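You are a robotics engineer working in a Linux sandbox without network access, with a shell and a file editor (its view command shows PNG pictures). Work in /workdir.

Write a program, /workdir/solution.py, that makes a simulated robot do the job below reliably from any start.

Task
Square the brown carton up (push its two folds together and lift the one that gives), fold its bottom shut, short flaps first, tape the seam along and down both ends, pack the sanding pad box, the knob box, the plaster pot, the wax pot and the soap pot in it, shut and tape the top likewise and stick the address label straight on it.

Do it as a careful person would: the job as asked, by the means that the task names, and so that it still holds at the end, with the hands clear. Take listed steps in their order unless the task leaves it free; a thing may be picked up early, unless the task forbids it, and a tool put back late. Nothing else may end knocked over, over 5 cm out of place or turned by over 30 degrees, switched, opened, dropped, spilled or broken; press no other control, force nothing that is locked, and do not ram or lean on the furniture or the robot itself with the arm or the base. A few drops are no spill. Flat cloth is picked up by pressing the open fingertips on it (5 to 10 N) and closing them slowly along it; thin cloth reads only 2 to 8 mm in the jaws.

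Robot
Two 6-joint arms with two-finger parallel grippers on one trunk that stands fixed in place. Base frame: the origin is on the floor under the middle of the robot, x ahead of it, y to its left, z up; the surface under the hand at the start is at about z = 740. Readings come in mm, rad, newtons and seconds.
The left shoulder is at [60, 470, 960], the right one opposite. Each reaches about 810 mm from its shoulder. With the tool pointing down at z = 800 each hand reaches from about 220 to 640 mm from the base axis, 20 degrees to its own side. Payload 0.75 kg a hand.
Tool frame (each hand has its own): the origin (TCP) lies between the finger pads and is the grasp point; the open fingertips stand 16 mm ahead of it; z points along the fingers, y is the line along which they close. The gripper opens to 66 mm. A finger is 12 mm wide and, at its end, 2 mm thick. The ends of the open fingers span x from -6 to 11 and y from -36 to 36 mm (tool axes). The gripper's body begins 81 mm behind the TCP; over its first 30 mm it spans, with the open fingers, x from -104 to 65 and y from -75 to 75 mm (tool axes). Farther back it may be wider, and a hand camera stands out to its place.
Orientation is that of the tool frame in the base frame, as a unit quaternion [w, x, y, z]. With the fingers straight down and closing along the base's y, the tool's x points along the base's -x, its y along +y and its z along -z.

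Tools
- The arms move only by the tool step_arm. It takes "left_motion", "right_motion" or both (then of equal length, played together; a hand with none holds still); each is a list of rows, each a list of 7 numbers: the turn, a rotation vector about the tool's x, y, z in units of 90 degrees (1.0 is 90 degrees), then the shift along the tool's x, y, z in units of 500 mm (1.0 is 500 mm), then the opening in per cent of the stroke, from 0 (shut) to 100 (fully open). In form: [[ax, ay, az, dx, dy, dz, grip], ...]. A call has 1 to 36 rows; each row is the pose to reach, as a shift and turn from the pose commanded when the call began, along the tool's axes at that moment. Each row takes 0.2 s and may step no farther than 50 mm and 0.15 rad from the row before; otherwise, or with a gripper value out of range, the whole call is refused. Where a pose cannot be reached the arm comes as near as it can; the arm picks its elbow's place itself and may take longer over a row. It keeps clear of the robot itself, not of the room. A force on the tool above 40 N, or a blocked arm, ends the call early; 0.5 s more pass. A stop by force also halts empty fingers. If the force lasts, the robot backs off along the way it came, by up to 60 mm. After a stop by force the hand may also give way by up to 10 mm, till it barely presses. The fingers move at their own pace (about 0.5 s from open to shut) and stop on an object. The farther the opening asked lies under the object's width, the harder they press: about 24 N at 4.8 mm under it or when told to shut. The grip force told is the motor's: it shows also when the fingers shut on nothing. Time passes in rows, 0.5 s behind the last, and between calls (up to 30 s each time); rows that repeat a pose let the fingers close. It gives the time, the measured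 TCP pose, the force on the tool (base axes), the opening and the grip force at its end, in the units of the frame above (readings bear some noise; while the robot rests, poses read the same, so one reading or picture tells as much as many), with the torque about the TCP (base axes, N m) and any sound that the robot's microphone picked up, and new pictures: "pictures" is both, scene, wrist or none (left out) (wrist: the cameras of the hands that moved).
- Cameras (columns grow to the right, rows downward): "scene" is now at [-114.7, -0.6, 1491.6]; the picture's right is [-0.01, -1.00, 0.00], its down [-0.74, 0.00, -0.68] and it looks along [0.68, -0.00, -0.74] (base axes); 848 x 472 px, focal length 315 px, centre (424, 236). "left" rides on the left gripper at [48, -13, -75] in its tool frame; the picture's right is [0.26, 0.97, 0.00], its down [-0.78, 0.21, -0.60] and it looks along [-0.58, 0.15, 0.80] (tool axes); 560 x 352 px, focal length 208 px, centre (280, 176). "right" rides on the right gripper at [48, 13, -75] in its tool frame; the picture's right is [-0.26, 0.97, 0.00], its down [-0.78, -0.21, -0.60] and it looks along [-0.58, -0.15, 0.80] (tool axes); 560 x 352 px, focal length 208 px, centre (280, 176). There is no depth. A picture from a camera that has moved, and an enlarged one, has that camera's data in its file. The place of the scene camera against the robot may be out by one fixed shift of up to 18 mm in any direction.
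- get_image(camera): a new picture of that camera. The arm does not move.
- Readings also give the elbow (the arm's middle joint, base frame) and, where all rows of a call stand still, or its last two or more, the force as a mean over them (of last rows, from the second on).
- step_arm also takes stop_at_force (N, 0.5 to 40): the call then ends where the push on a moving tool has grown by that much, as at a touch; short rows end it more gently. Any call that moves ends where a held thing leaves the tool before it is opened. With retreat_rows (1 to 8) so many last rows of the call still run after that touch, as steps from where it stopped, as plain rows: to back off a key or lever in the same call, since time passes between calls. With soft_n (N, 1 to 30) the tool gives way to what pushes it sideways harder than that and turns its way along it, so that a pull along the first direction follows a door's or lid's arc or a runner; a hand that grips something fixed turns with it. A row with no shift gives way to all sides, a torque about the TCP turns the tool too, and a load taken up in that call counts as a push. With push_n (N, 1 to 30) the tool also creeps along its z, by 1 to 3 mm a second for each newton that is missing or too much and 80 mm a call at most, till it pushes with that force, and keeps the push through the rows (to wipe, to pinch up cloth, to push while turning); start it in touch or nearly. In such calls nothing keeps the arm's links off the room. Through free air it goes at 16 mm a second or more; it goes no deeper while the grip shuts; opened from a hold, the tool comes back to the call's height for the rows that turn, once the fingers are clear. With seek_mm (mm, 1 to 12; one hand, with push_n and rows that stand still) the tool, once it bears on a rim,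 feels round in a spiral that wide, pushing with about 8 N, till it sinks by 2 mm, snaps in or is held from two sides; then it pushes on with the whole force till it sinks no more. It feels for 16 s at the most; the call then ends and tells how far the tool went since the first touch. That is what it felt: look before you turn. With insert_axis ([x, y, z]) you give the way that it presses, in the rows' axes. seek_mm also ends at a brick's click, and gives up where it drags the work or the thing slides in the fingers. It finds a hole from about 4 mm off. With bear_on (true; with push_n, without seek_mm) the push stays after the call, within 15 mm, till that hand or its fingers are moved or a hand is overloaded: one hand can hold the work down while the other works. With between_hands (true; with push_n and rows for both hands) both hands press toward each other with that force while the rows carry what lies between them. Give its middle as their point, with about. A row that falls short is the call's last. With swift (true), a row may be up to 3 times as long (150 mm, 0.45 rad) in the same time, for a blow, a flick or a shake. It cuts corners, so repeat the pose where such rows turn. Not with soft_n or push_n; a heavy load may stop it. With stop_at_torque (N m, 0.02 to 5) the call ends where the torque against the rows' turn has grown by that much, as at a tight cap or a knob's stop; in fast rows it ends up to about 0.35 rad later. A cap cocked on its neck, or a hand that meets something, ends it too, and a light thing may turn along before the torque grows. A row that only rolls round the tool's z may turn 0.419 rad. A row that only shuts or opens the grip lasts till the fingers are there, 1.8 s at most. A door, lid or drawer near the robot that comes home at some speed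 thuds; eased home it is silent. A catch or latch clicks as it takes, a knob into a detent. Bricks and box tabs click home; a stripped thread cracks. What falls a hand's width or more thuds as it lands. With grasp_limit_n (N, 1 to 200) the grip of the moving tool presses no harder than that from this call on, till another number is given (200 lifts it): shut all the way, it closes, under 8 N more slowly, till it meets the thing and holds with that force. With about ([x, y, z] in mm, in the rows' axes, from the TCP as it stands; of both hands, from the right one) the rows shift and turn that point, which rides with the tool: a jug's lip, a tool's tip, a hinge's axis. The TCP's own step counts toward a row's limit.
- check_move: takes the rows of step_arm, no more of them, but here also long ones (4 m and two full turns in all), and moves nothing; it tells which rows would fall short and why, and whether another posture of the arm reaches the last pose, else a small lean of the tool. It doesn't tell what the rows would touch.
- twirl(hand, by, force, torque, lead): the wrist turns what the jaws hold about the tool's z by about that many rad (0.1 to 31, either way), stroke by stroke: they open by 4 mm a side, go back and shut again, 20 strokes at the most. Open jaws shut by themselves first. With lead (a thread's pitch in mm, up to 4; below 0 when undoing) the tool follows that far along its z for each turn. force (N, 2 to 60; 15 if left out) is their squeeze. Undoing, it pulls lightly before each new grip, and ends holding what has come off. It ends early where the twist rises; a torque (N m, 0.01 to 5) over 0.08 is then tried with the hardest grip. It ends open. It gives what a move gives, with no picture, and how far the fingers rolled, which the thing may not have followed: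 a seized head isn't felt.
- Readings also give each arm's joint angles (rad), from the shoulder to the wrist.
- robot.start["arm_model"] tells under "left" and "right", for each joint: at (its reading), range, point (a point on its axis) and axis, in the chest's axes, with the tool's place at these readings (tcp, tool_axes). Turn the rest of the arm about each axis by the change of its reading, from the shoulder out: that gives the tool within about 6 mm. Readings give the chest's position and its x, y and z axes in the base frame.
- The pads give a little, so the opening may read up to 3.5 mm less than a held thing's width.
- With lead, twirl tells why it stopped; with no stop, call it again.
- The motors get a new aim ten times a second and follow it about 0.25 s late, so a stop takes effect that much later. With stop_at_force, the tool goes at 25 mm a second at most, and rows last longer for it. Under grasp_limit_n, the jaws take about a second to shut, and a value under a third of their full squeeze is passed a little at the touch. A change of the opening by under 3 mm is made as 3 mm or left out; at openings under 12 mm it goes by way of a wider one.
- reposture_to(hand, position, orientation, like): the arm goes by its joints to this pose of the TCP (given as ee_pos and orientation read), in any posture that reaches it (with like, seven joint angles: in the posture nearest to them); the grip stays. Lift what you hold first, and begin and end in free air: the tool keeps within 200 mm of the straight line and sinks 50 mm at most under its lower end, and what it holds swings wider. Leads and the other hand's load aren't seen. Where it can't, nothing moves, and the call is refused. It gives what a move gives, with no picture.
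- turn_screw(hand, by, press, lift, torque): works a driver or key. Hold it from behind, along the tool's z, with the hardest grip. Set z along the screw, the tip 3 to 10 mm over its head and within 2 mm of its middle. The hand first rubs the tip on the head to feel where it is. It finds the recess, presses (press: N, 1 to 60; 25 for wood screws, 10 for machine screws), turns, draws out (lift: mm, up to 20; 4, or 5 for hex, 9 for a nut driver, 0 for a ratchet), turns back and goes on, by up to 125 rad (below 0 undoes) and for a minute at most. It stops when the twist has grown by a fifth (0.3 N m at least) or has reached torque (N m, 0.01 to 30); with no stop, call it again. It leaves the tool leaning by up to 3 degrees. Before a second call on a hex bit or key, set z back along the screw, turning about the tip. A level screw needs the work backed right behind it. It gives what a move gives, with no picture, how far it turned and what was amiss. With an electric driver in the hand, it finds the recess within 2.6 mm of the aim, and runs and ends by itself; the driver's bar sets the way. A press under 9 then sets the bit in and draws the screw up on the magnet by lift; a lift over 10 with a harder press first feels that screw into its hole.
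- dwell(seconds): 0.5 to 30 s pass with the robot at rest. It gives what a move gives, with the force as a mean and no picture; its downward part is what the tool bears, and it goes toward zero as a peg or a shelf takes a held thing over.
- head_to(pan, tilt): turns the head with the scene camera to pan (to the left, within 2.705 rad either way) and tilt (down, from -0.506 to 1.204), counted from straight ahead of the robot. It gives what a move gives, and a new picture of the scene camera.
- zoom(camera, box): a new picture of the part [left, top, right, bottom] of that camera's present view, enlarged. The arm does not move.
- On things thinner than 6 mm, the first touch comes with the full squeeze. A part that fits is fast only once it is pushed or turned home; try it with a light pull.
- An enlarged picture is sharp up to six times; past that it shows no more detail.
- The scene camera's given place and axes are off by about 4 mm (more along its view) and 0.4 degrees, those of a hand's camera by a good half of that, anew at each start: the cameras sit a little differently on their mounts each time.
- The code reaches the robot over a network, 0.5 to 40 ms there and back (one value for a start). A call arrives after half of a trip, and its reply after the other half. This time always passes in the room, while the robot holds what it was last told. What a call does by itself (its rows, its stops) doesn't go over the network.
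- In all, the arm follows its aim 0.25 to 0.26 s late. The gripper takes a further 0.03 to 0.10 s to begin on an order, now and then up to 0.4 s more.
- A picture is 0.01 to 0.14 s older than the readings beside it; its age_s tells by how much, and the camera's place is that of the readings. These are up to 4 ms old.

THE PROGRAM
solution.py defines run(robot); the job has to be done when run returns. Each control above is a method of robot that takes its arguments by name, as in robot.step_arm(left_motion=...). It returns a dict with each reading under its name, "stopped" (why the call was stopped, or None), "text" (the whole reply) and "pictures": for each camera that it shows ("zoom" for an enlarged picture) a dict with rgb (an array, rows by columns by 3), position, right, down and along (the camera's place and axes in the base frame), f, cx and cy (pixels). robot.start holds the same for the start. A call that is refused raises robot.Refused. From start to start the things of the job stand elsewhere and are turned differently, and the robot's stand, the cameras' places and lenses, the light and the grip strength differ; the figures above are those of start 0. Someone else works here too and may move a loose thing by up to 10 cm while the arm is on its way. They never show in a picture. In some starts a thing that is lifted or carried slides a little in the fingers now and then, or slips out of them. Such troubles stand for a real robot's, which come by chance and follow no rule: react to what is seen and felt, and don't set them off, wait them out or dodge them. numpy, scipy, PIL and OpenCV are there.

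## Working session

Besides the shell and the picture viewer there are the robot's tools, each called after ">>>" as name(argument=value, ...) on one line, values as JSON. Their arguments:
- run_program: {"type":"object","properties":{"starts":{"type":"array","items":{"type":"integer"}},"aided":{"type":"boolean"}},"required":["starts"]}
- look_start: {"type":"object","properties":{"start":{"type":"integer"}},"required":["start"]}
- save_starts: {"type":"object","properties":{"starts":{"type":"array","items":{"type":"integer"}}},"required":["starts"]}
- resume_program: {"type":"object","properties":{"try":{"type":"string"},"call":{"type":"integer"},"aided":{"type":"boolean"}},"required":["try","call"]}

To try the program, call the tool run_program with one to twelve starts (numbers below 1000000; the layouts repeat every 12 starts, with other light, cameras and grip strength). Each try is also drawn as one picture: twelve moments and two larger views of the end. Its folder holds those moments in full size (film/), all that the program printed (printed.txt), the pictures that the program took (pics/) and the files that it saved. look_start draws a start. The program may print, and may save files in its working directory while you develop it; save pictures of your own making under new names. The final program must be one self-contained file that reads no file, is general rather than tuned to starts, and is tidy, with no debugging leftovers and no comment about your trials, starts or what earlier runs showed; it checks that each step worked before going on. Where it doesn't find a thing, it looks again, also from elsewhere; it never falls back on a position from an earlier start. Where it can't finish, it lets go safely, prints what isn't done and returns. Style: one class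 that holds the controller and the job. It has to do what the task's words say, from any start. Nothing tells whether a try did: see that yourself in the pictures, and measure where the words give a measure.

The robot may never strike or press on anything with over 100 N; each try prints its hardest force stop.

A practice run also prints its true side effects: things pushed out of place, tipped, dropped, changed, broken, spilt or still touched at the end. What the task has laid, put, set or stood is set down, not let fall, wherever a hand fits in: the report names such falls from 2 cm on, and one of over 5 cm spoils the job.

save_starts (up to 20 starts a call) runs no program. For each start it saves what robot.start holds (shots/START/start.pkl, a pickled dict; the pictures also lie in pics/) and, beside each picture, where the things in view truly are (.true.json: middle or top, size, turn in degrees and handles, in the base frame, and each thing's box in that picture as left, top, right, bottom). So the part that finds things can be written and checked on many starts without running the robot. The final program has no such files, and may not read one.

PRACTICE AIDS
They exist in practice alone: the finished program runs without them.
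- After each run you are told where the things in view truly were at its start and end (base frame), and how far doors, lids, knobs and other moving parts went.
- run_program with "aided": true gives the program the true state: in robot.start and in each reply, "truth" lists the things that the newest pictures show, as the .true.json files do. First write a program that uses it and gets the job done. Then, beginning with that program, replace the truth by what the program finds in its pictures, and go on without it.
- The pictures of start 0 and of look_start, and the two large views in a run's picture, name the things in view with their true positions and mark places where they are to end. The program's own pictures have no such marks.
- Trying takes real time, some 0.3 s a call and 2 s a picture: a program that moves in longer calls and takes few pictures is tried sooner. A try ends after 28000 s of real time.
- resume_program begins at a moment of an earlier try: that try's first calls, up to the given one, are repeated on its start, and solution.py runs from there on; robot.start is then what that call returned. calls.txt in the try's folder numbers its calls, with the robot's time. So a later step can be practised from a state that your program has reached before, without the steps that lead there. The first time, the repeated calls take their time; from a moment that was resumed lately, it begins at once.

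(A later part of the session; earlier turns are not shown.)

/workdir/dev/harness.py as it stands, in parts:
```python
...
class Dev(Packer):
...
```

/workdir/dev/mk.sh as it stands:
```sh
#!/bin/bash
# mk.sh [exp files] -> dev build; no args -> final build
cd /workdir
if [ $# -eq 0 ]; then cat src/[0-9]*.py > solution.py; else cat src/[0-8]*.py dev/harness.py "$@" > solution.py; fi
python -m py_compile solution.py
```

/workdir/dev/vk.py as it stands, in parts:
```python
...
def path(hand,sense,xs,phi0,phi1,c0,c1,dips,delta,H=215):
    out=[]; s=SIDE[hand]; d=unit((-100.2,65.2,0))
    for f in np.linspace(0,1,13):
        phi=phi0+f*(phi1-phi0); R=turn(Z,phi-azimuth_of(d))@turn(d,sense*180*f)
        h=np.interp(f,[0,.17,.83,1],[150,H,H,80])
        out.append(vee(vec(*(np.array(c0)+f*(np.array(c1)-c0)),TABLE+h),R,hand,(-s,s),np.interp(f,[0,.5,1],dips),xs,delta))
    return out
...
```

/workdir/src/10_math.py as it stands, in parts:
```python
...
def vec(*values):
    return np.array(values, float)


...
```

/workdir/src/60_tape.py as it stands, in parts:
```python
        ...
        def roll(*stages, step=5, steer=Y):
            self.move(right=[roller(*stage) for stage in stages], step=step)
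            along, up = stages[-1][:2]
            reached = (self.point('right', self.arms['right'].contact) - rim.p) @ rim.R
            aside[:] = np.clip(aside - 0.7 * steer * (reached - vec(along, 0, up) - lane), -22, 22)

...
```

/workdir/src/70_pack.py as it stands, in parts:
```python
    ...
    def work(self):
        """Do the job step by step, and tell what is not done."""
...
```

```bash
cd /workdir && cat dev/harness.py dev/dry.py dev/lg.sh dev/ed.py
```

```text
# ======================= dev harness =======================
import json, pickle, time, os, sys, glob
from PIL import Image
np.set_printoptions(precision=1, suppress=True, linewidth=200)
_log = open('log.txt', 'w', buffering=1)
_print = print; DRY = False; OBST = {}
def print(*a): _print(*a, file=_log)
class _P(pickle.Pickler):
    def persistent_id(s, o): return (type(o).__name__, tuple(o)) if isinstance(o, tuple) and hasattr(o, '_fields') else None
class _U(pickle.Unpickler):
    def persistent_load(s, i): return globals()[i[0]](*i[1])
def _f(v): return '(' + ','.join(f'{x:.0f}' for x in v) + ')'
def _caller():
    f = sys._getframe(2); skip = ('call', 'move', 'shift', 'touch', 'roll', 'fit', 'found', '<lambda>', '<genexpr>', '<listcomp>', '<dictcomp>', 'find')
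    while f.f_code.co_name in skip: f = f.f_back
    return f.f_code.co_name, f.f_lineno - f.f_code.co_firstlineno
class Dev(Packer):
    TRACE = ('slide_flat', 'open_flat', 'stand_up', 'carry_round', 'turn_over', 'fold_short_flaps', 'shut_long_flaps', 'spread_long_flaps', 'take_gun', 'draw_tape', 'put_gun_back', 'pack', 'take_label', 'stick_label')
    def __init__(s, robot, load=None, stop=99):
        s.n = 0; s.truth = {}; s.t0 = time.time(); s.done = 0
        Packer.__init__(s, robot); s.note(robot.start)
        if load: s.__dict__.update(_U(open('/workdir/runs/' + load + '.pkl', 'rb')).load())
        for a in s.arms.values(): a.__dict__.setdefault('load', None)
        s.stop = stop; s.count = 0
    def note(s, o):
        for t in o.get('truth') or []:
            s.truth[t['name']] = t; n = t['name']
            if 'centre' in t and ('carton' not in n or n == 'brown carton'):
                old = s.__dict__.setdefault('was', {}).get(n); s.was[n] = t
                step = s.__dict__.get('stepname', '')
                mine = n in step or (n == 'brown carton' and step[:3] in ('squ', 'sta', 'tur')) or ('gun' in n and 'tape' in step) or ('label' in n and 'label' in step)
                if old and not mine and (np.linalg.norm(vec(*t['centre']) - old['centre']) > (12 if 'carton' in n else 5) or abs(t.get('tilt', 0) - old.get('tilt', 0)) > 8):
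                    print(f'   [{s.n}] MOVED', n, _f(old['centre']), old.get('yaw'), '->', _f(t['centre']), t.get('yaw'), t.get('tilt'))
    def call(s, control, **k):
        o = Packer.call(s, control, **k); s.n += 1; s.note(o)
        if o.get('stopped'): print(f'   [{s.n}] STOPPED', o['stopped'][:200])
        if control in ('step_arm', 'dwell'):
            for l in o['text'].split('\n'):
                if l.strip() and not l.lower().startswith(('t:', 'stop', 'left_', 'right_', 'chest', 'head', 'left joints', 'right joints')): print(f'   [{s.n}] !!', l[:200])
        return o
    def save(s, name):
        with open(name + '.pkl', 'wb') as f: _P(f).dump({k: v for k, v in s.__dict__.items() if k not in ('robot', 'reading', 't0', 'dbg')})
        print('== saved', name, 'at call', s.n, 't', s.reading['t'], 'wall', round(time.time() - s.t0))
    def attempt(s, name, *a):
        s.count += 1
        if s.count <= s.done or s.count > s.stop: return True
        print('== step', s.count, name); s.stepname = name; ok = Packer.attempt(s, name, *a)
        if ok: s.done = s.count; s.save(f'c{s.count}')
        else: print('== FAILED', name); s.trace('fail', 0, HANDS)
        return ok
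    def withdraw(s):
        s.trace('withdraw', 0, HANDS); Packer.withdraw(s); s.trace('withdraw', 1, HANDS)
    def keep(s, view, name):
        Image.fromarray(view.rgb).save(name + '.png'); pickle.dump((tuple(view._replace(rgb=None)), s.truth), open(name + '.view', 'wb')); return view
    def search(s, name, centre, size, find, hand=None):
        def traced(view):
            s.keep(view, f'{s.n:03}_see'); s.scores = []; r = find(view)
            o = r if isinstance(r, dict) else {0: r if isinstance(r, Way) or r is None else r[0]}
            print(f'[{s.n}] see {name}', ' '.join('None' if w is None else f'{_f(w.p[:2])}{azimuth_of(w.R[:, 0]):.1f}' for w in o.values()), f'{max(s.scores):.2f}', r[1] if type(r) is tuple else '', '| true', s.true_of(name), s.flap_note(view, r) if name == 'carton' and r else ''); return r
        return Packer.search(s, name, centre, size, traced, hand)
    def fit(s, *a, **k):
        r = Packer.fit(s, *a, **k); s.__dict__.setdefault('scores', []).append(r[1]); f = _caller()[0]
        if f in ('fit_good', 'gun_below', 'find_label') and a[3] in (5, 14): s.keep(a[0], f'{s.n:03}_chk{len(s.scores) % 2}'); print(f'      check {(r[0].p - a[2].p)[:2]} {r[1]:.2f}')
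        return r
    def find_carton(s, view, base, state, reach):
        s.last = base, state; return Packer.find_carton(s, view, base, state, reach)
    def flap_note(s, view, r):
        old, s.carton = s.carton, r
        try: return s.flap_angles(view, s.last[0]) if s.last[1] is AJAR else ''
        finally: s.carton = old
    def true_of(s, name):
        t = s.truth
        if name in ('carton', 'opened carton'):
            for a, b in (('brown carton left wall', 'brown carton right wall'), ('brown carton', 'brown carton back wall')):
                if a in t and b in t: return _f((vec(*t[a]['centre']) + t[b]['centre'])[:2] / 2) + str(t['brown carton']['yaw'])
            if 'brown carton' in t and name == 'carton':
                c = t['brown carton']; return _f(vec(*c['centre'][:2]) + (1 if c['centre'][2] > 850 else -1) * 86.75 * turn(Z, c['yaw'])[:2, 1]) + str(c['yaw'])
        k = {'flat carton': 'brown carton', 'tape gun': 'red tape gun', 'label': 'address label'}.get(name, name)
        return _f(t[k]['centre'][:2]) + str(t[k]['yaw']) if k in t else '?'
    def move(s, left=None, right=None, **k):
        f, line = _caller()
        try: Packer.move(s, left, right, **k)
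        finally:
            if f in s.TRACE and not DRY: s.trace(f, line, [h for h, w in zip(HANDS, (left, right)) if w is not None])
    def trace(s, f, line, hands):
        t = f'[{s.n}] {f}:{line}'
        for h in hands:
            p, R = s.pose(h); a = s.arms[h]; c = p + R @ a.contact if a.contact.any() else s.point(h)
            if s.carton is not None and f in ('withdraw', 'fold_short_flaps', 'shut_long_flaps', 'spread_long_flaps', 'draw_tape', 'pack', 'stick_label'): c = (c - s.carton.p) @ s.carton.R
            t += f' | {h[0]}{_f(c)} e{_f(p - a.way.p)}{np.degrees(np.linalg.norm(rotvec(R @ a.way.R.T))):.0f}d F{_f(s.reading[h + "_ft_force"])} w{s.width(h):.0f}'
        if not hasattr(s, 'overview'): return print(t)
        s.truth = {k: v for k, v in s.truth.items() if 'carton' not in k}
        centre, size = ((430, 0, 850), (330, 520, 250))
        if f in ('take_gun', 'put_gun_back', 'take_label'): centre, size = (420, -320, 850), (330, 420, 250)
        if f == 'pack': centre, size = (450, 180, 850), (330, 700, 250)
        v = s.look_at(vec(*centre), size); Image.fromarray(v.rgb).save(f'{s.n:03}_{f[:5]}{line}.jpg', quality=88); T = s.truth
        c = T.get('brown carton')
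        if c and f not in ('take_gun', 'put_gun_back', 'take_label', 'pack'):
            t += f" || {_f(c['centre'])}{c['yaw']:.0f}/{c['tilt']} " + ' '.join(''.join(w[0] for w in k.split()[2:4]) + str(round(v['now'], 1 if abs(v['now']) < 4 else None)) for k, v in sorted(T.items()) if 'now' in v and (abs(v['now']) > 0.7) and not (k.endswith('wall') and 'left' not in k))
        if f in ('take_gun', 'put_gun_back', 'draw_tape') and 'red tape gun' in T and 'right' in hands:
            g = T['red tape gun']; p, R = s.pose('right'); G, H = vec(*g['centre']), vec(*g['handles'][0])
            if f == 'take_gun' and line > 21: s.keep(s.look_from('right'), f'{s.n:03}_gunw')
            if f == 'draw_tape' and s.carton is not None:
                d = unit(G - H); c = R @ GUN_IN_HAND.R[:, 2]; c = unit(c - d * (c @ d)); a = turn(c, -11.25) @ d
                t += f" ROL{_f((G + 141.5 * a - 50.5 * np.cross(c, a) - s.carton.p) @ s.carton.R)}"
            else: t += f" gun{_f((G - p) @ R)}{_f((H - p) @ R)}"
        if f == 'pack' and c and s.carton is not None:
            t += ' || ' + ' '.join(f"{g.name[:3]}{_f((vec(*k['centre']) - g.size[2] / 2 * Z - s.carton.p) @ s.carton.R)}{k['tilt']}" for g in GOODS if (k := T.get(g.name)) and k['centre'][1] < 230)
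        if 'label' in f and (k := T.get('address label')): t += f" lab{_f(k['centre'])}{k['yaw']:.0f}/{k['tilt']}"
        print(t)
"""kinematic dry run of the job on the layouts: python dev/dry.py [starts]"""
import os, sys, builtins, traceback
sys.path.insert(0,'/workdir/dev'); import lays
src=''.join(open(f).read() for f in sorted(lays.glob.glob('/workdir/src/[0-8]*.py'))); G={'__name__':'sol'}
exec(compile(src,'solution.py','exec'),G); globals().update({k:v for k,v in G.items() if not k.startswith('__')}); G['DEAD_BAND']=0*DEAD_BAND; G['STIFFNESS']=STIFFNESS*1e3
def hull(h,q,grip):
    p,R=forward(h,q); g=grip*.33; S=[]
    for s in (-1,1):
        for z,r in ((14,3),(0,7),(-20,12),(-45,20)): S.append((vec(2,s*(g+r),z),r))
        for y in (20,55): S.append((vec(0,s*y,-88),21))
    S+=[(vec(55,-13*SIDE[h],-78),13),(vec(35,-8*SIDE[h],-95),10),(vec(-82,0,-110),32),(vec(-40,0,-125),22),(vec(0,0,-130),28),(vec(0,0,-165),32),(vec(0,0,-200),36)]
    held=GUN_IN_HAND
    if h=='right' and F.b.arms[h].weight:
        S+=[(held.p+held.R@vec(38+28*np.cos(a),9.5+28*np.sin(a),0),27) for a in np.arange(6)*1.047]+[(held.p+held.R@vec(141.5,-50.5,c),12) for c in (-16,0,16)]+[(held.p+held.R@vec(a,b,0),14) for a,b in ((-140,-18.5),(-110,-18.5),(100,-25))]
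    C=[p+R@c for c,r in S]; r=[r for c,r in S]
    W=p-R[:,2]*199.7; E=SHOULDER*vec(1,SIDE[h],1)+about(2,-SIDE[h]*q[0])@about(1,q[1])@UPPER_ARM
    for f in (.15,.3,.45,.6,.8,1): C.append(W+f*(E-W)); r.append(32)
    return np.array(C),np.array(r,float)
class Fake:
    Refused=ZeroDivisionError
    def __init__(s): s.q={h:PARKED.copy() for h in HANDS}; s.g={h:100. for h in HANDS}; s.t=0; s.n=0; s.start=s.reply(); s.flags={}
    def reply(s,stopped=None):
        o=dict(t=round(s.t,1),stopped=stopped,text='heard: rip')
        for h in HANDS:
            p,R=forward(h,s.q[h]); x,y,z,w=Rotation.from_matrix(R).as_quat()
            o.update({h+'_ee_pos':p,h+'_orientation':[w,x,y,z],h+'_joint angles':np.insert(s.q[h],2,0),h+'_grip_width':s.g[h]*.66,h+'_ft_force':[0,0,0]})
        return o
    def dwell(s,seconds): s.t+=seconds; return s.reply()
    def step_arm(s,**k):
        s.n+=1; rows={h:k[h+'_motion'] for h in HANDS if h+'_motion' in k}; P0={h:forward(h,s.q[h]) for h in rows}
        st=[f for f in traceback.extract_stack() if f.filename=='solution.py']; swinging=any(f.name=='swing_to' for f in st)
        fr=[f for f in st if f.name not in ('call','move','shift','touch','swing_to','enter','park','settle','roll')][-1]; where=f'{s.b.stepname[-6:]} {fr.name}:{fr.lineno}'
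        def flag(key,v): s.flags[where,key]=min(s.flags.get((where,key),1e9),v)
        N=len(next(iter(rows.values()))); prev=dict(P0)
        if 'stop_at_force' in k: N=4
        for i in range(N):
            for h in rows:
                r=np.array(rows[h][i]); p,R=P0[h][0]+P0[h][1]@r[3:6]*500,P0[h][1]@from_rotvec(r[:3]*np.pi/2)
                if np.linalg.norm(p-prev[h][0])>50 or np.linalg.norm(rotvec(R.T@prev[h][1]))>.15: flag(h+' ROWSTEP',-np.linalg.norm(p-prev[h][0]))
                prev[h]=p,R; q=inverse(h,p,R)
                if abs(q-s.q[h]).max()>.4: flag(h+' jump',-abs(q-s.q[h]).max())
                s.q[h]=q; s.g[h]=r[6]; m=np.minimum(q-JOINT_MIN,JOINT_MAX-q)
                if m.min()<.06: flag(h+f' limit{m.argmin()+1}',m.min())
            H={h:hull(h,s.q[h],s.g[h]) for h in HANDS}
            d=(np.linalg.norm(H['left'][0][:,None]-H['right'][0][None],axis=2)-H['left'][1][:,None]-H['right'][1][None]).min()
            if d<15: flag('HANDS',d)
            for h in rows:
                C,r=H[h]; d=(np.linalg.norm(np.maximum(C[:,[0,2]]-(190,833),0),axis=1)-r).min()
                if d<22: flag(h+' deck',d)
                d=(C[:,2]-r)[C[:,0]>240].min(initial=999)-740
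                if d<-3: flag(h+' table',d)
                for name,(w,size) in s.b.obstacles().items():
                    if not swinging and (name=='carton' or (name,fr.name) in (('gun','take_gun'),('gun','put_gun_back'),('handle','take_gun'),('handle','put_gun_back'),('feeder','take_label')) or name[:4]==s.b.stepname[9:13]): continue
                    L=(C-vec(*w.p[:2],TABLE+size[2]/2))@w.R; e=np.maximum(abs(L)-vec(*size)/2,0)
                    if name=='gun' or 'pot' in name: e=np.c_[np.maximum(np.hypot(L[:,0],L[:,1])-size[0]/2,0),e[:,2]]
                    d=(np.linalg.norm(e,axis=1)-r).min()
                    if d<(18 if swinging else 6): flag(h+' '+name+' swing'*swinging,d)
        s.t+=N*.2+.5
        return s.reply('touch' if 'stop_at_force' in k else None)
class Mock(Packer):
    def setup(s,L):
        s.L=L; s.goods={g:L.goods[h] for g,h in zip(GOODS,lays.GOODS)}; s.flat=L.flat; s.size=None; s.w=0
    def attempt(s,name,*a):
        s.stepname=name; ok=Packer.attempt(s,name,*a)
        if name.startswith('pack'): s.goods.pop(a[1])
        return ok
    def obstacles(s):
        o={g.name:(w,(*g.size[:2],g.size[2]+9)) for g,w in s.goods.items()}; L=s.L
        o['feeder']=(Way(L.label.p+25*L.label.R[:,0],L.label.R),(118,120,75)); o['leaflet']=(Way(vec(760,-20,0),np.eye(3)),(170,480,260))
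        if not s.arms['right'].load: o['gun']=(Way(L.gun.p+L.gun.R@ROLL,L.gun.R),(106,106,58)); o['handle']=(Way(L.gun.p+L.gun.R@vec(-88,-18.5,0),L.gun.R),(130,22,43))
        if s.size and s.carton: o['carton']=(s.carton,s.size)
        return o
    def calibrate(s): pass
    def settle(s,*a,**k): pass
    def look_at(s,*a): pass
    look_from=look_at
    def see_flat(s): return s.flat
    def slide_flat(s,flat,goal): Packer.slide_flat(s,flat,goal); s.flat=goal; print('   goal',goal.p[:2],round(azimuth_of(goal.R[:,0])),end=' ')
    def see_sleeve(s): s.size=(247,270,177); return 86
    def carry_round(s,base): s.size=(247,177,base+189); Packer.carry_round(s,base)
    def see_carton(s,base,state,*a): s.size=(247,177,base+WALL+(CARD if state is SHUT else FLAP)); return s.carton
    def see_goods(s,goods): return {g:s.goods[g] for g in goods}
    def see_gun(s): s.w=22; return s.L.gun
    def gun_below(s,g): return g
    def point(s,h,c=FINGERTIP): s.k=getattr(s,'k',0)+1; return Packer.point(s,h,c)
    def see_label(s,guess,reach): return s.L.label if reach>100 else guess
    def find_label(s,v,g,r): return g
    def fit_good(s,v,good,g,*a): return g,1
    def plan_packing(s,*a): r=Packer.plan_packing(s,*a); s.w=r[0]; return r
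    def width(s,h): return s.w
    def __getattr__(s,n):
        if n.startswith('check_'): return lambda *a,**k: None
        raise AttributeError(n)
for n in dir(Packer):
    if n.startswith('check_'): setattr(Mock,n,lambda *a,**k:True)
ALL={}
for st in (list(map(int,sys.argv[1:])) or range(12)):
    F=Fake(); F.b=Mock(F); F.b.setup(lays.layout(st)); print(st,end=' '); F.b.work(); print('t',round(F.t),'calls',F.n)
    for k,v in F.flags.items(): ALL.setdefault(k,[]).append(f'{st}:{v:.2f}' if 'limit' in k[1] or 'jump' in k[1] else f'{st}:{v:.0f}')
for k,v in ALL.items(): print(*k,' '.join(v) if len(v)<7 else f'{len(v)}x {min(v,key=lambda x:float(x.split(":")[1]))}')
#!/bin/bash
# lg.sh run start from-pattern [lines]
cat /workdir/runs/$1_start$2/log.txt | grep -v "^Not done" | sed 's/ w66//g; s/spread_long_flaps/spread/; s/fold_short_flaps/fold/; s/shut_long_flaps/shut/; s/open_flat/open/; s/; the commanded.*//' | sed -E "s/ (bb|fb|lb|rb)(89|90)//g" | sed -n "/$3/,\$p" | cut -c1-${W:-175} | head -n ${4:-40}
import os, glob; os.chdir('/workdir')
def _file(p,a):
    if not p.startswith('src'): return p
    c=[f for f in sorted(glob.glob('src/*.py')) if a in open(f).read()]
    if len(c)!=1: raise SystemExit(f'{len(c)} files hold: {a[:70]!r}')
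    return c[0]
def sub(p,a,b):
    p=_file(p,a); s=open(p).read()
    if s.count(a)!=1: raise SystemExit(f'{s.count(a)} times in {p}: {a[:70]!r}')
    open(p,'w').write(s.replace(a,b))
def between(p,a,b,new):
    p=_file(p,a); s=open(p).read(); i=s.index(a); j=s.index(b,i) if b else len(s); open(p,'w').write(s[:i]+new+s[j:])
def S(a,b): sub('src',a,b)
def B(a,b,new): between('src',a,b,new)
```

```bash
cd /workdir && time python dev/dry.py 0 3 7; for s in 12 13 14 15 16 17 18 19 20 21 22 23; do grep "saved c3" runs/067_start$s/log.txt; done
```

```text
0    goal [420.  96.] -87 t 723 calls 271
3    goal [436. 116.] -90 t 716 calls 271
7    goal [420.  68.] -93 t 723 calls 271
tom up stand_up:895 left deck 0:16 7:16
tom up stand_up:896 left deck 0:16 7:16
tom up stand_up:897 left deck 0:21 7:19
tom up stand_up:900 left deck 0:20 3:20 7:20
tom up stand_up:900 right deck 0:20 3:20 7:20
tom up stand_up:901 left deck 0:20 3:20 7:20
tom up stand_up:901 right deck 0:20 3:20 7:20
bottom shut_long_flaps:1051 HANDS 0:9 3:9 7:9
bottom shut_long_flaps:1055 HANDS 0:11 3:11 7:11
bottom draw_tape:1158 HANDS 0:13 3:13 7:13
ad box pack:1241 left soap pot 0:-0 3:-1 7:-1
he top shut_long_flaps:1051 HANDS 0:9 3:9 7:9
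he top shut_long_flaps:1055 HANDS 0:11 3:11 7:11
he top draw_tape:1143 right leaflet swing 0:10 3:14
he top draw_tape:1158 HANDS 0:13 3:13 7:13
bel on stick_label:1301 right deck 0:22 3:22 7:22
bel on stick_label:1303 right deck 0:11 3:11 7:11
bel on stick_label:1309 right deck 0:22 3:22 7:22
bel on stick_label:1310 right deck 0:13 3:13 7:13
bel on stick_label:1311 right deck 0:14 3:14 7:14
tom up stand_up:895 right deck 7:9
tom up stand_up:896 right deck 7:9
tom up stand_up:897 right deck 7:12
n over turn_over:957 left soap pot 7:6
ad box pack:1241 left limit5 7:0.03
ad box pack:1243 left limit5 7:0.03
ad box pack:1247 left jump 7:-0.67
ad box pack:1247 left limit5 7:0.03
== saved c3 at call 140 t 204.8 wall 610
== saved c3 at call 140 t 202.0 wall 536
== saved c3 at call 138 t 200.9 wall 610
== saved c3 at call 140 t 202.9 wall 599
== saved c3 at call 139 t 199.1 wall 538
== saved c3 at call 142 t 207.0 wall 484
== saved c3 at call 142 t 204.3 wall 530
== saved c3 at call 140 t 207.8 wall 497
== saved c3 at call 142 t 205.8 wall 505
== saved c3 at call 140 t 203.2 wall 500
== saved c3 at call 143 t 204.4 wall 611
== saved c3 at call 142 t 202.1 wall 541
real	0m12.929s
user	0m13.022s
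sys	0m0.080s
```

```bash
cd /workdir && W=210 dev/lg.sh 067 23 'step 4' 110
```

```text
== step 4 shut and tape the bottom
[143] see carton (403,-47)-40.5 0.58  | true (404,-46)-40.0
[144] see carton (403,-47)-40.5 0.57  | true (404,-46)-40.0
[146] spread:5 | l(-0,84,255) e(-2,-2,1)0d F(0,0,2) w36 | r(4,-87,257) e(3,-3,3)1d F(1,1,2) w36 || (351,-114,876)-40/90 fb0.9 lw91
[150] spread:7 | l(1,106,250) e(-10,-14,-2)2d F(3,-10,0) w37 | r(0,-117,251) e(4,4,-1)1d F(9,8,-0) w37 || (348,-116,877)-39/90 bb-7 fb-7 lw91
[152] spread:8 | l(1,90,314) e(0,-1,-7)1d F(0,1,-3) w36 | r(-0,-90,318) e(0,1,-3)0d F(-1,-0,-4) w36 || (353,-112,876)-39/90 bb-1.4 bt0.9 fb-1.3 lw91
[154] fold_flaps:26 | l(-131,-67,243) e(2,1,-2)0d F(-0,-1,3) | r(135,-66,244) e(5,0,-1)1d F(6,2,1) || (353,-112,876)-39/90 bb-1.4 fb-1.3 lw91
[158] fold_flaps:28 | l(-72,-67,194) e(0,-1,-2)1d F(0,-2,16) w65 | r(69,-70,191) e(-5,-0,-5)3d F(-4,0,14) w65 || (351,-112,876)-39/90 bb-1.4 lb107 lw91 rb108
[160] fold_flaps:29 | r(59,-42,199) e(-9,2,-4)3d F(-10,-4,14) w53 || (352,-111,876)-39/90 bb-1.4 fb57 lb107 lw91 rb102
   [162] STOPPED stopped in row 8 (right hand): the held thing left the tool
[163] fold_flaps:30 | l(-134,-61,239) e(3,-3,2)1d F(2,-6,-2) || (358,-103,876)-43/90 bb-1.4 fb60 ft-1.9 lb87 lw92 rb105
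[165] fold_flaps:31 | l(-42,79,261) e(5,-2,7)2d F(-0,-0,7) || (358,-103,876)-43/90 bb-1.1 fb60 ft-1.9 lb87 lw92 rb105
[167] fold_flaps:32 | l(-38,26,249) e(17,5,5)1d F(2,9,4) || (352,-112,876)-39/90 bb36 fb63 ft-0.9 lw88 rb106
[169] see carton (398,-56)-41.9 0.33  | true (408,-46)-39.0
[170] fold_flaps:34 | l(-46,18,235) e(18,7,-2)1d F(4,8,3) || (352,-113,876)-38/90 bb48 fb63 lw88 rb106
   [172] MOVED brown carton (352,-113,876) -38.0 -> (348,-131,876) -33.0 90
[172] fold_flaps:36 | r(136,-27,257) e(-0,3,4)1d F(-3,-1,-3) || (348,-131,876)-33/90 bb48 fb58 lw88
[174] fold_flaps:38 | l(-52,-5,196) e(5,-7,7)2d F(1,-2,15) w52 || (348,-132,876)-33/90 lw88
[176] fold_flaps:39 | r(198,-158,316) e(-2,3,2)1d F(10,2,1) || (348,-132,876)-33/90 lw88
[179] see carton (392,-61)-33.2 0.40  | true (398,-61)-33.0
[180] see tape gun (410,-301)0.3 0.47  | true (417,-298)1.0
[182] take_gun:6 | r(363,-318,828) e(-1,1,5)1d F(1,-0,2) w46 gun(55,-19,76)(-39,-2,74)
      check [-2.  0.] 0.86
[189] take_gun:11 | r(367,-322,747) e(5,-1,-0)1d F(1,-1,3) w46 gun(52,-24,-6)(-41,-4,-7)
[193] take_gun:13 | r(361,-320,747) e(-1,0,-0)0d F(4,1,0) w22 gun(58,-21,-6)(-35,-1,-6)
[195] take_gun:23 | r(430,-318,1003) e(-7,1,-9)2d F(0,0,-8) w22 gun(53,-21,37)(-9,-3,-33)
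[199] take_gun:24 | r(439,-321,1007) e(-6,-2,-9)2d F(6,3,-2) w22 gun(52,-22,39)(-10,-3,-31)
[204] draw_tape:20 | r(146,-1,133) e(-0,2,-7)1d F(11,6,-1) w22 || (348,-132,876)-33/90 lw88 ROL(144,11,128)
[208] draw_tape:23 | r(130,2,141) e(-3,1,1)1d F(13,3,-1) w22 || (349,-130,876)-33/90 lw88 ROL(139,12,135)
   [210] !! heard: rip, rip
[210] draw_tape:24 | r(125,0,183) e(-5,3,3)1d F(-4,-9,-9) w22 || (349,-130,876)-33/90 lw88 ROL(141,11,177)
[212] draw_tape:30 | r(133,-10,191) e(4,-7,-10)2d F(10,6,-0) w22 || (349,-130,876)-33/90 lw88 ROL(138,1,185)
[214] draw_tape:31 | r(117,-13,187) e(18,-19,-15)4d F(4,-9,-8) w22 || (344,-129,879)-34/90 lw88 ROL(133,-3,188)
   [216] !! heard: rip
[216] draw_tape:32 | r(57,7,197) e(-2,-4,-5)1d F(-3,-7,-1) w23 || (342,-128,876)-34/90 lw88 ROL(78,15,200)
   [218] !! heard: rip
[218] draw_tape:33 | l(-5,66,215) e(4,-2,1)1d F(-6,5,0) w0 || (342,-128,876)-34/90 lw88
[220] draw_tape:35 | l(0,65,195) e(10,-3,6)2d F(-1,0,15) w0 || (342,-128,876)-34/90 lw88
   [222] !! heard: rip, rip
[222] draw_tape:36 | r(-27,4,197) e(-1,-3,-5)1d F(-1,-8,1) w23 || (342,-128,876)-34/90 lw88 ROL(-7,12,199)
   [224] !! heard: rip, rip
[224] draw_tape:37 | r(-102,1,194) e(-1,-2,-8)1d F(2,-9,0) w23 || (342,-128,876)-34/90 lw88 ROL(-83,8,199)
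   [226] !! heard: rip, rip
[226] draw_tape:38 | r(-126,10,196) e(3,0,6)3d F(0,3,3) w22 || (342,-128,876)-34/90 lw88 ROL(-114,12,199)
   [228] !! heard: rip
[228] draw_tape:42 | r(-95,4,195) e(27,-4,12)7d F(-1,11,0) w22 || (342,-128,876)-34/90 lw88 ROL(-82,6,199)
[230] draw_tape:42 | r(-88,6,187) e(31,-5,22)8d F(-1,8,4) w23 || (342,-128,876)-34/90 lw88 ROL(-70,4,200)
[232] draw_tape:42 | r(-86,3,185) e(32,-4,26)9d F(-1,10,6) w23 || (342,-128,876)-34/90 lw88 ROL(-68,4,199)
   [234] !! heard: rip
[234] draw_tape:42 | r(-84,2,181) e(33,-4,28)9d F(-1,9,7) w24 || (342,-128,876)-34/90 lw88 ROL(-64,1,198)
[236] draw_tape:45 | r(-89,6,185) e(21,-6,40)10d F(-0,7,12) w24 || (341,-129,876)-34/90 lw88 ROL(-59,6,199)
   [238] !! heard: snap
[238] draw_tape:46 | r(-203,-22,188) e(-2,-3,1)2d F(-1,-5,-8) w22 || (341,-129,876)-34/90 lw88 ROL(-218,-26,177)
[240] draw_tape:47 | l(-5,92,225) e(5,-1,-4)1d F(0,0,-3) w0 | r(-188,-21,218) e(-1,0,-4)2d F(-1,2,-6) w22 || (341,-128,876)-34/90 lw88 ROL(-205,-24,209)
[242] draw_tape:48 | l(-102,208,292) e(7,0,3)2d F(6,-3,1) w0 || (341,-128,876)-34/90 lw88
[245] draw_tape:50 | r(154,-24,229) e(-1,-4,3)1d F(-8,-5,-10) w22 || (341,-128,876)-34/90 ROL(138,-23,221)
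[248] put_gun_back:5 | r(587,-352,809) e(5,-2,5)2d F(-1,1,-2) w22 gun(62,-17,37)(-4,-7,-31)
[251] put_gun_back:7 | r(580,-351,769) e(1,-0,-0)0d F(1,-0,-2) w22 gun(63,-16,37)(-3,-6,-31)
[253] put_gun_back:9 | r(361,-320,763) e(2,-0,2)1d F(2,0,0) w22 gun(68,-21,-1)(-25,-3,-11)
[255] put_gun_back:12 | r(360,-320,751) e(3,0,2)1d F(1,-0,1) w22 gun(66,-20,-5)(-27,-3,-10)
[257] put_gun_back:13 | r(359,-319,750) e(2,1,1)1d F(2,0,1) w46 gun(66,-17,-3)(-27,0,-3)
[259] put_gun_back:15 | r(358,-321,951) e(-4,-1,-2)1d F(-1,1,-4) w46 gun(67,-17,198)(-26,-0,198)
[262] see carton (388,-60)-34.6 0.48  | true ?
== saved c4 at call 262 t 364.7 wall 938
== step 5 turn the carton over
[263] see carton (387,-59)-34.3 0.46  | true ?
[265] turn_over:19 | l(329,92,849) e(9,-5,3)1d F(2,-0,2) | r(458,-217,848) e(3,-2,2)0d F(1,-0,2) || (341,-128,876)-34/90 lw88
[267] turn_over:20 | l(342,59,848) e(8,-3,2)1d F(-3,3,2) | r(441,-180,845) e(1,1,-1)0d F(6,0,-3) || (341,-128,876)-34/90 lw88
[271] turn_over:22 | l(339,53,844) e(0,2,-2)1d F(-5,11,2) | r(439,-170,846) e(4,-1,-0)1d F(7,-7,-3) || (344,-128,877)-32/90 lw88
[274] turn_over:23 | l(389,106,853) e(3,4,-2)1d F(2,9,2) | r(435,-130,853) e(-0,2,-2)1d F(8,-5,-4) || (497,-39,819)-112/91 ft1.0 lw88
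[276] turn_over:25 | l(388,104,828) e(3,2,5)1d F(-4,14,10) | r(435,-132,827) e(-0,1,4)1d F(-2,-14,7) || (496,-40,792)-112/90 ft1.0 lw88
[278] turn_over:26 | l(374,142,826) e(-2,-4,-1)0d F(4,-4,-4) | r(445,-175,826) e(1,1,-1)1d F(6,3,-4) || (495,-41,792)-112/90 lw88
[280] turn_over:27 | l(375,142,1024) e(-2,0,-6)1d F(0,-0,-4) | r(442,-171,1027) e(-1,1,-3)0d F(-1,-0,-3) || (495,-41,792)-112/90 ft1.0 lw88
[283] see carton (408,-14)-110.2 0.48  | true (414,-11)-112.0
== saved c5 at call 283 t 397.0 wall 997
== step 6 pack the sanding pad box
[284] see carton (408,-14)-110.4 0.47  | true (414,-11)-112.0
[288] carry_round:5 | l(451,99,894) e(1,-1,-2)0d F(-3,5,1) w2 | r(365,-129,891) e(-1,-0,-4)1d F(0,-0,4) w2 || (495,-41,792)-112/90 ft1.0 lt0.8 lw88
   [290] MOVED brown carton (495,-41,792) -112.0 -> (463,34,803) -41.0 89
[290] carry_round:6 | l(312,41,907) e(1,-1,-1)1d F(-4,8,-2) w2 | r(497,-116,902) e(-2,-5,-5)1d F(-7,-4,-0) w2 || (463,34,803)-41/89 ft1.0 lw88
[292] carry_round:8 | l(313,41,895) e(2,-1,1)1d F(1,-2,2) w2 | r(500,-115,892) e(0,-4,-2)0d F(1,0,3) w2 || (465,35,792)-41/90 ft1.0 lw88
[294] carry_round:9 | l(313,41,894) e(2,-1,-0)0d F(-1,2,1) w39 | r(501,-116,892) e(1,-5,-2)1d F(-1,-1,2) w40 || (465,35,792)-41/90 ft1.0 lw88
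[296] carry_round:10 | l(312,44,970) e(1,2,-3)0d F(0,-0,-3) w39 | r(500,-115,966) e(1,-5,-8)1d F(-0,-2,-3) w40 || (465,35,792)-41/90 ft1.0 lw88
[299] see carton (409,-38)-40.7 0.48  | true (410,-34)-41.0
[300] see sanding pad box (462,387)31.0 (469,289)29.8 (379,443)0.0 (542,333)0.0 (453,487)0.0 0.74  | true (461,391)32.0
[302] pack:6 | l(-224,383,82) e(-0,-5,-3)2d F(1,0,1) || 
      check [1.3 0.7] 0.55
      check [1.4 0.7] 0.70
[310] pack:11 | l(-233,357,27) e(3,-2,4)1d F(2,0,2) || 
[315] pack:13 | l(-236,355,24) e(-0,-2,1)1d F(0,-0,-0) w48 || 
[317] pack:17 | l(50,9,231) e(7,7,6)1d F(-5,9,-2) w48 || san(47,14,213)14
[319] pack:18 | l(73,10,158) e(9,5,5)1d F(-9,12,-2) w48 || san(70,15,140)0
[324] pack:20 | l(71,-2,36) e(0,-2,6)1d F(-5,7,2) w48 || san(68,4,19)0
[327] pack:22 | l(71,-2,25) e(0,-2,4)0d F(-8,11,3) w48 || san(68,4,8)1
[329] pack:23 | l(69,-1,25) e(-0,-1,4)0d F(-6,8,1) w59 || san(67,4,7)0
[331] pack:25 | l(72,-0,156) e(2,-2,4)1d F(7,-11,-0) w59 || san(67,4,7)0
[333] pack:26 | l(47,0,226) e(-2,2,1)0d F(7,-9,1) w59 || san(67,4,7)0
== saved c6 at call 335 t 462.7 wall 1133
== step 7 pack the knob box
[336] see carton (409,-38)-40.7 0.50  | true (410,-33)-41.0
[337] see knob box (469,289)29.8 (379,443)0.0 (542,333)0.0 (453,487)0.0 0.75  | true (470,293)32.0
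[339] pack:6 | l(-157,317,89) e(-1,-0,-1)0d F(1,-0,1) || san(67,4,7)0
      check [0.7 0. ] 0.29
      check [1.3 1.3] 0.79
[344] pack:11 | l(-168,283,30) e(-3,-2,2)0d F(1,1,3) || san(67,4,7)0
[349] pack:13 | l(-168,287,28) e(-0,0,0)0d F(-4,0,0) w44 || san(67,4,7)0
[351] pack:17 | l(53,5,229) e(4,3,-1)1d F(-6,8,-2) w44 || san(67,4,7)0 kno(51,9,209)14
[353] pack:18 | l(74,5,152) e(5,3,-0)1d F(-9,12,-2) w44 || san(67,4,7)0 kno(72,10,132)1
[358] pack:20 | l(77,-3,79) e(2,-5,10)2d F(1,0,2) w44 || san(67,4,7)0 kno(75,3,59)1
[362] pack:22 | l(73,-1,62) e(0,-2,2)0d F(-8,12,0) w44 || san(67,4,7)0 kno(71,4,41)0
```

```bash
cd /workdir && cat > /tmp/p3.py <<'EOF'
import sys; sys.path.insert(0,'/workdir/dev')
from ed import *
S("""            aside[:] = np.clip(aside - 0.7 * steer * (reached - vec(along, 0, up) - lane), -22, 22)
""","""            aside[:] = np.clip(aside - 0.7 * steer * (reached - vec(along, 0, up) - lane), -22, 22)
            return reached
""")
S("""        roll((-123.5, 12, 44, 0, 8), (-133, 9, 40, 0, 6), (-136, 2, 40, 0, 3), (-137, -6, 40, 0, 1), step=4)
        aside[1:] += -6, -12
""","""        roll((-123.5, 12, 44, 0, 8), (-133, 9, 40, 0, 6), (-136, 2, 40, 0, 3), step=4)
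        for along in range(-137, -180, -7):   # the gun gives in the grip, so the edge is felt for
            if roll((along, -6, 40, 0, 1), step=3)[2] < -1:
                break
        aside[1:] += -6, -12
""")
EOF
python /tmp/p3.py
cat > dev/e2.py <<'EOF'
def run(robot):
    S = os.getcwd().split('start')[-1]
    Dev(robot,load=f'067_start{S}/c3',stop=5).work()
EOF
dev/mk.sh dev/e2.py; ls runs | tail -3
```

```text
067_start21
067_start22
067_start23
```

>>> resume_program(try="067_start18", call=142, aided=true)

```text
start 18: the program ran to its end; ended at 491 s after 216 calls; force stops 0; side effects: none; picture: runs/068_start18/film.png
truly, at the start (base frame, mm): brown carton middle [435.0, 80.0, 742.0], turned -90.0 degrees; sanding pad box middle [567.0, 392.0, 766.0], turned 114.0 degrees; brown carton inside top [390.0, 80.0, 828.0], turned -90.0 degrees; knob box middle [665.0, 388.0, 769.0], turned 114.0 degrees; plaster pot middle [502.0, 317.0, 780.0], turned 114.0 degrees; wax pot middle [630.0, 466.0, 769.0], turned 114.0 degrees; soap pot middle [467.0, 396.0, 783.0], turned 114.0 degrees; address label middle [439.0, -445.0, 815.0], turned -90.0 degrees; brown carton back bottom flap middle [341.0, -90.0, 752.0], turned to 0.0 degrees (shut 90.0, open 0.0); brown carton back wall middle [435.0, -90.0, 752.0], turned to 178.0 degrees (shut 90.0, open 0.0); brown carton front bottom flap middle [341.0, 80.0, 742.0], turned to 0.0 degrees (shut 90.0, open 0.0); brown carton left bottom flap middle [345.0, 115.0, 749.0], turned to 0.0 degrees (shut 90.0, open 0.0); brown carton left wall middle [435.0, 115.0, 749.0], turned to 2.0 degrees (shut 90.0, open 0.0); brown carton back top flap middle [529.0, -90.0, 752.0], turned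 to 0.0 degrees (shut 90.0, open 0.0); brown carton front top flap middle [529.0, 80.0, 742.0], turned to 0.0 degrees (shut 90.0, open 0.0); brown carton left top flap middle [525.0, 115.0, 749.0], turned to 0.0 degrees (shut 90.0, open 0.0)
truly, at the end (base frame, mm): brown carton middle [308.0, -162.0, 876.0], turned -14.0 degrees; sanding pad box middle [567.0, 392.0, 766.0], turned 114.0 degrees; brown carton inside top [329.0, -78.0, 921.0], turned -14.0 degrees; knob box middle [665.0, 388.0, 769.0], turned 114.0 degrees; plaster pot middle [502.0, 317.0, 780.0], turned 114.0 degrees; wax pot middle [630.0, 466.0, 769.0], turned 114.0 degrees; soap pot middle [467.0, 396.0, 783.0], turned 114.0 degrees; address label middle [439.0, -445.0, 815.0], turned -90.0 degrees; label feeder middle [465.0, -445.0, 777.0], turned -90.0 degrees
truly, parts that move: brown carton back bottom flap turns from 90 (shut) to 0 (open) degrees: 0 at the start, -6.7 to 90.3 on the way, 52.5 at the end; brown carton back wall turns from 90 (shut) to 0 (open) degrees: 178 at the start, 45 to 178 on the way, 90.3 at the end; brown carton front bottom flap turns from 90 (shut) to 0 (open) degrees: 0 at the start, -7 to 90 on the way, 51.4 at the end; brown carton left bottom flap turns from 90 (shut) to 0 (open) degrees: 0 at the start, -0.8 to 109.6 on the way, 87.6 at the end; brown carton left wall turns from 90 (shut) to 0 (open) degrees: 2 at the start, 2 to 135 on the way, 89.7 at the end; brown carton back top flap turns from 90 (shut) to 0 (open) degrees: 0 at the start, -2 to 1.3 on the way, 1.3 at the end; brown carton front top flap turns from 90 (shut) to 0 (open) degrees: 0 at the start, -2 to 3 on the way, -0.5 at the end; brown carton left top flap turns from 90 (shut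) to 0 (open) degrees: 0 at the start, -0.1 to 0 on the way, -0.1 at the end
```

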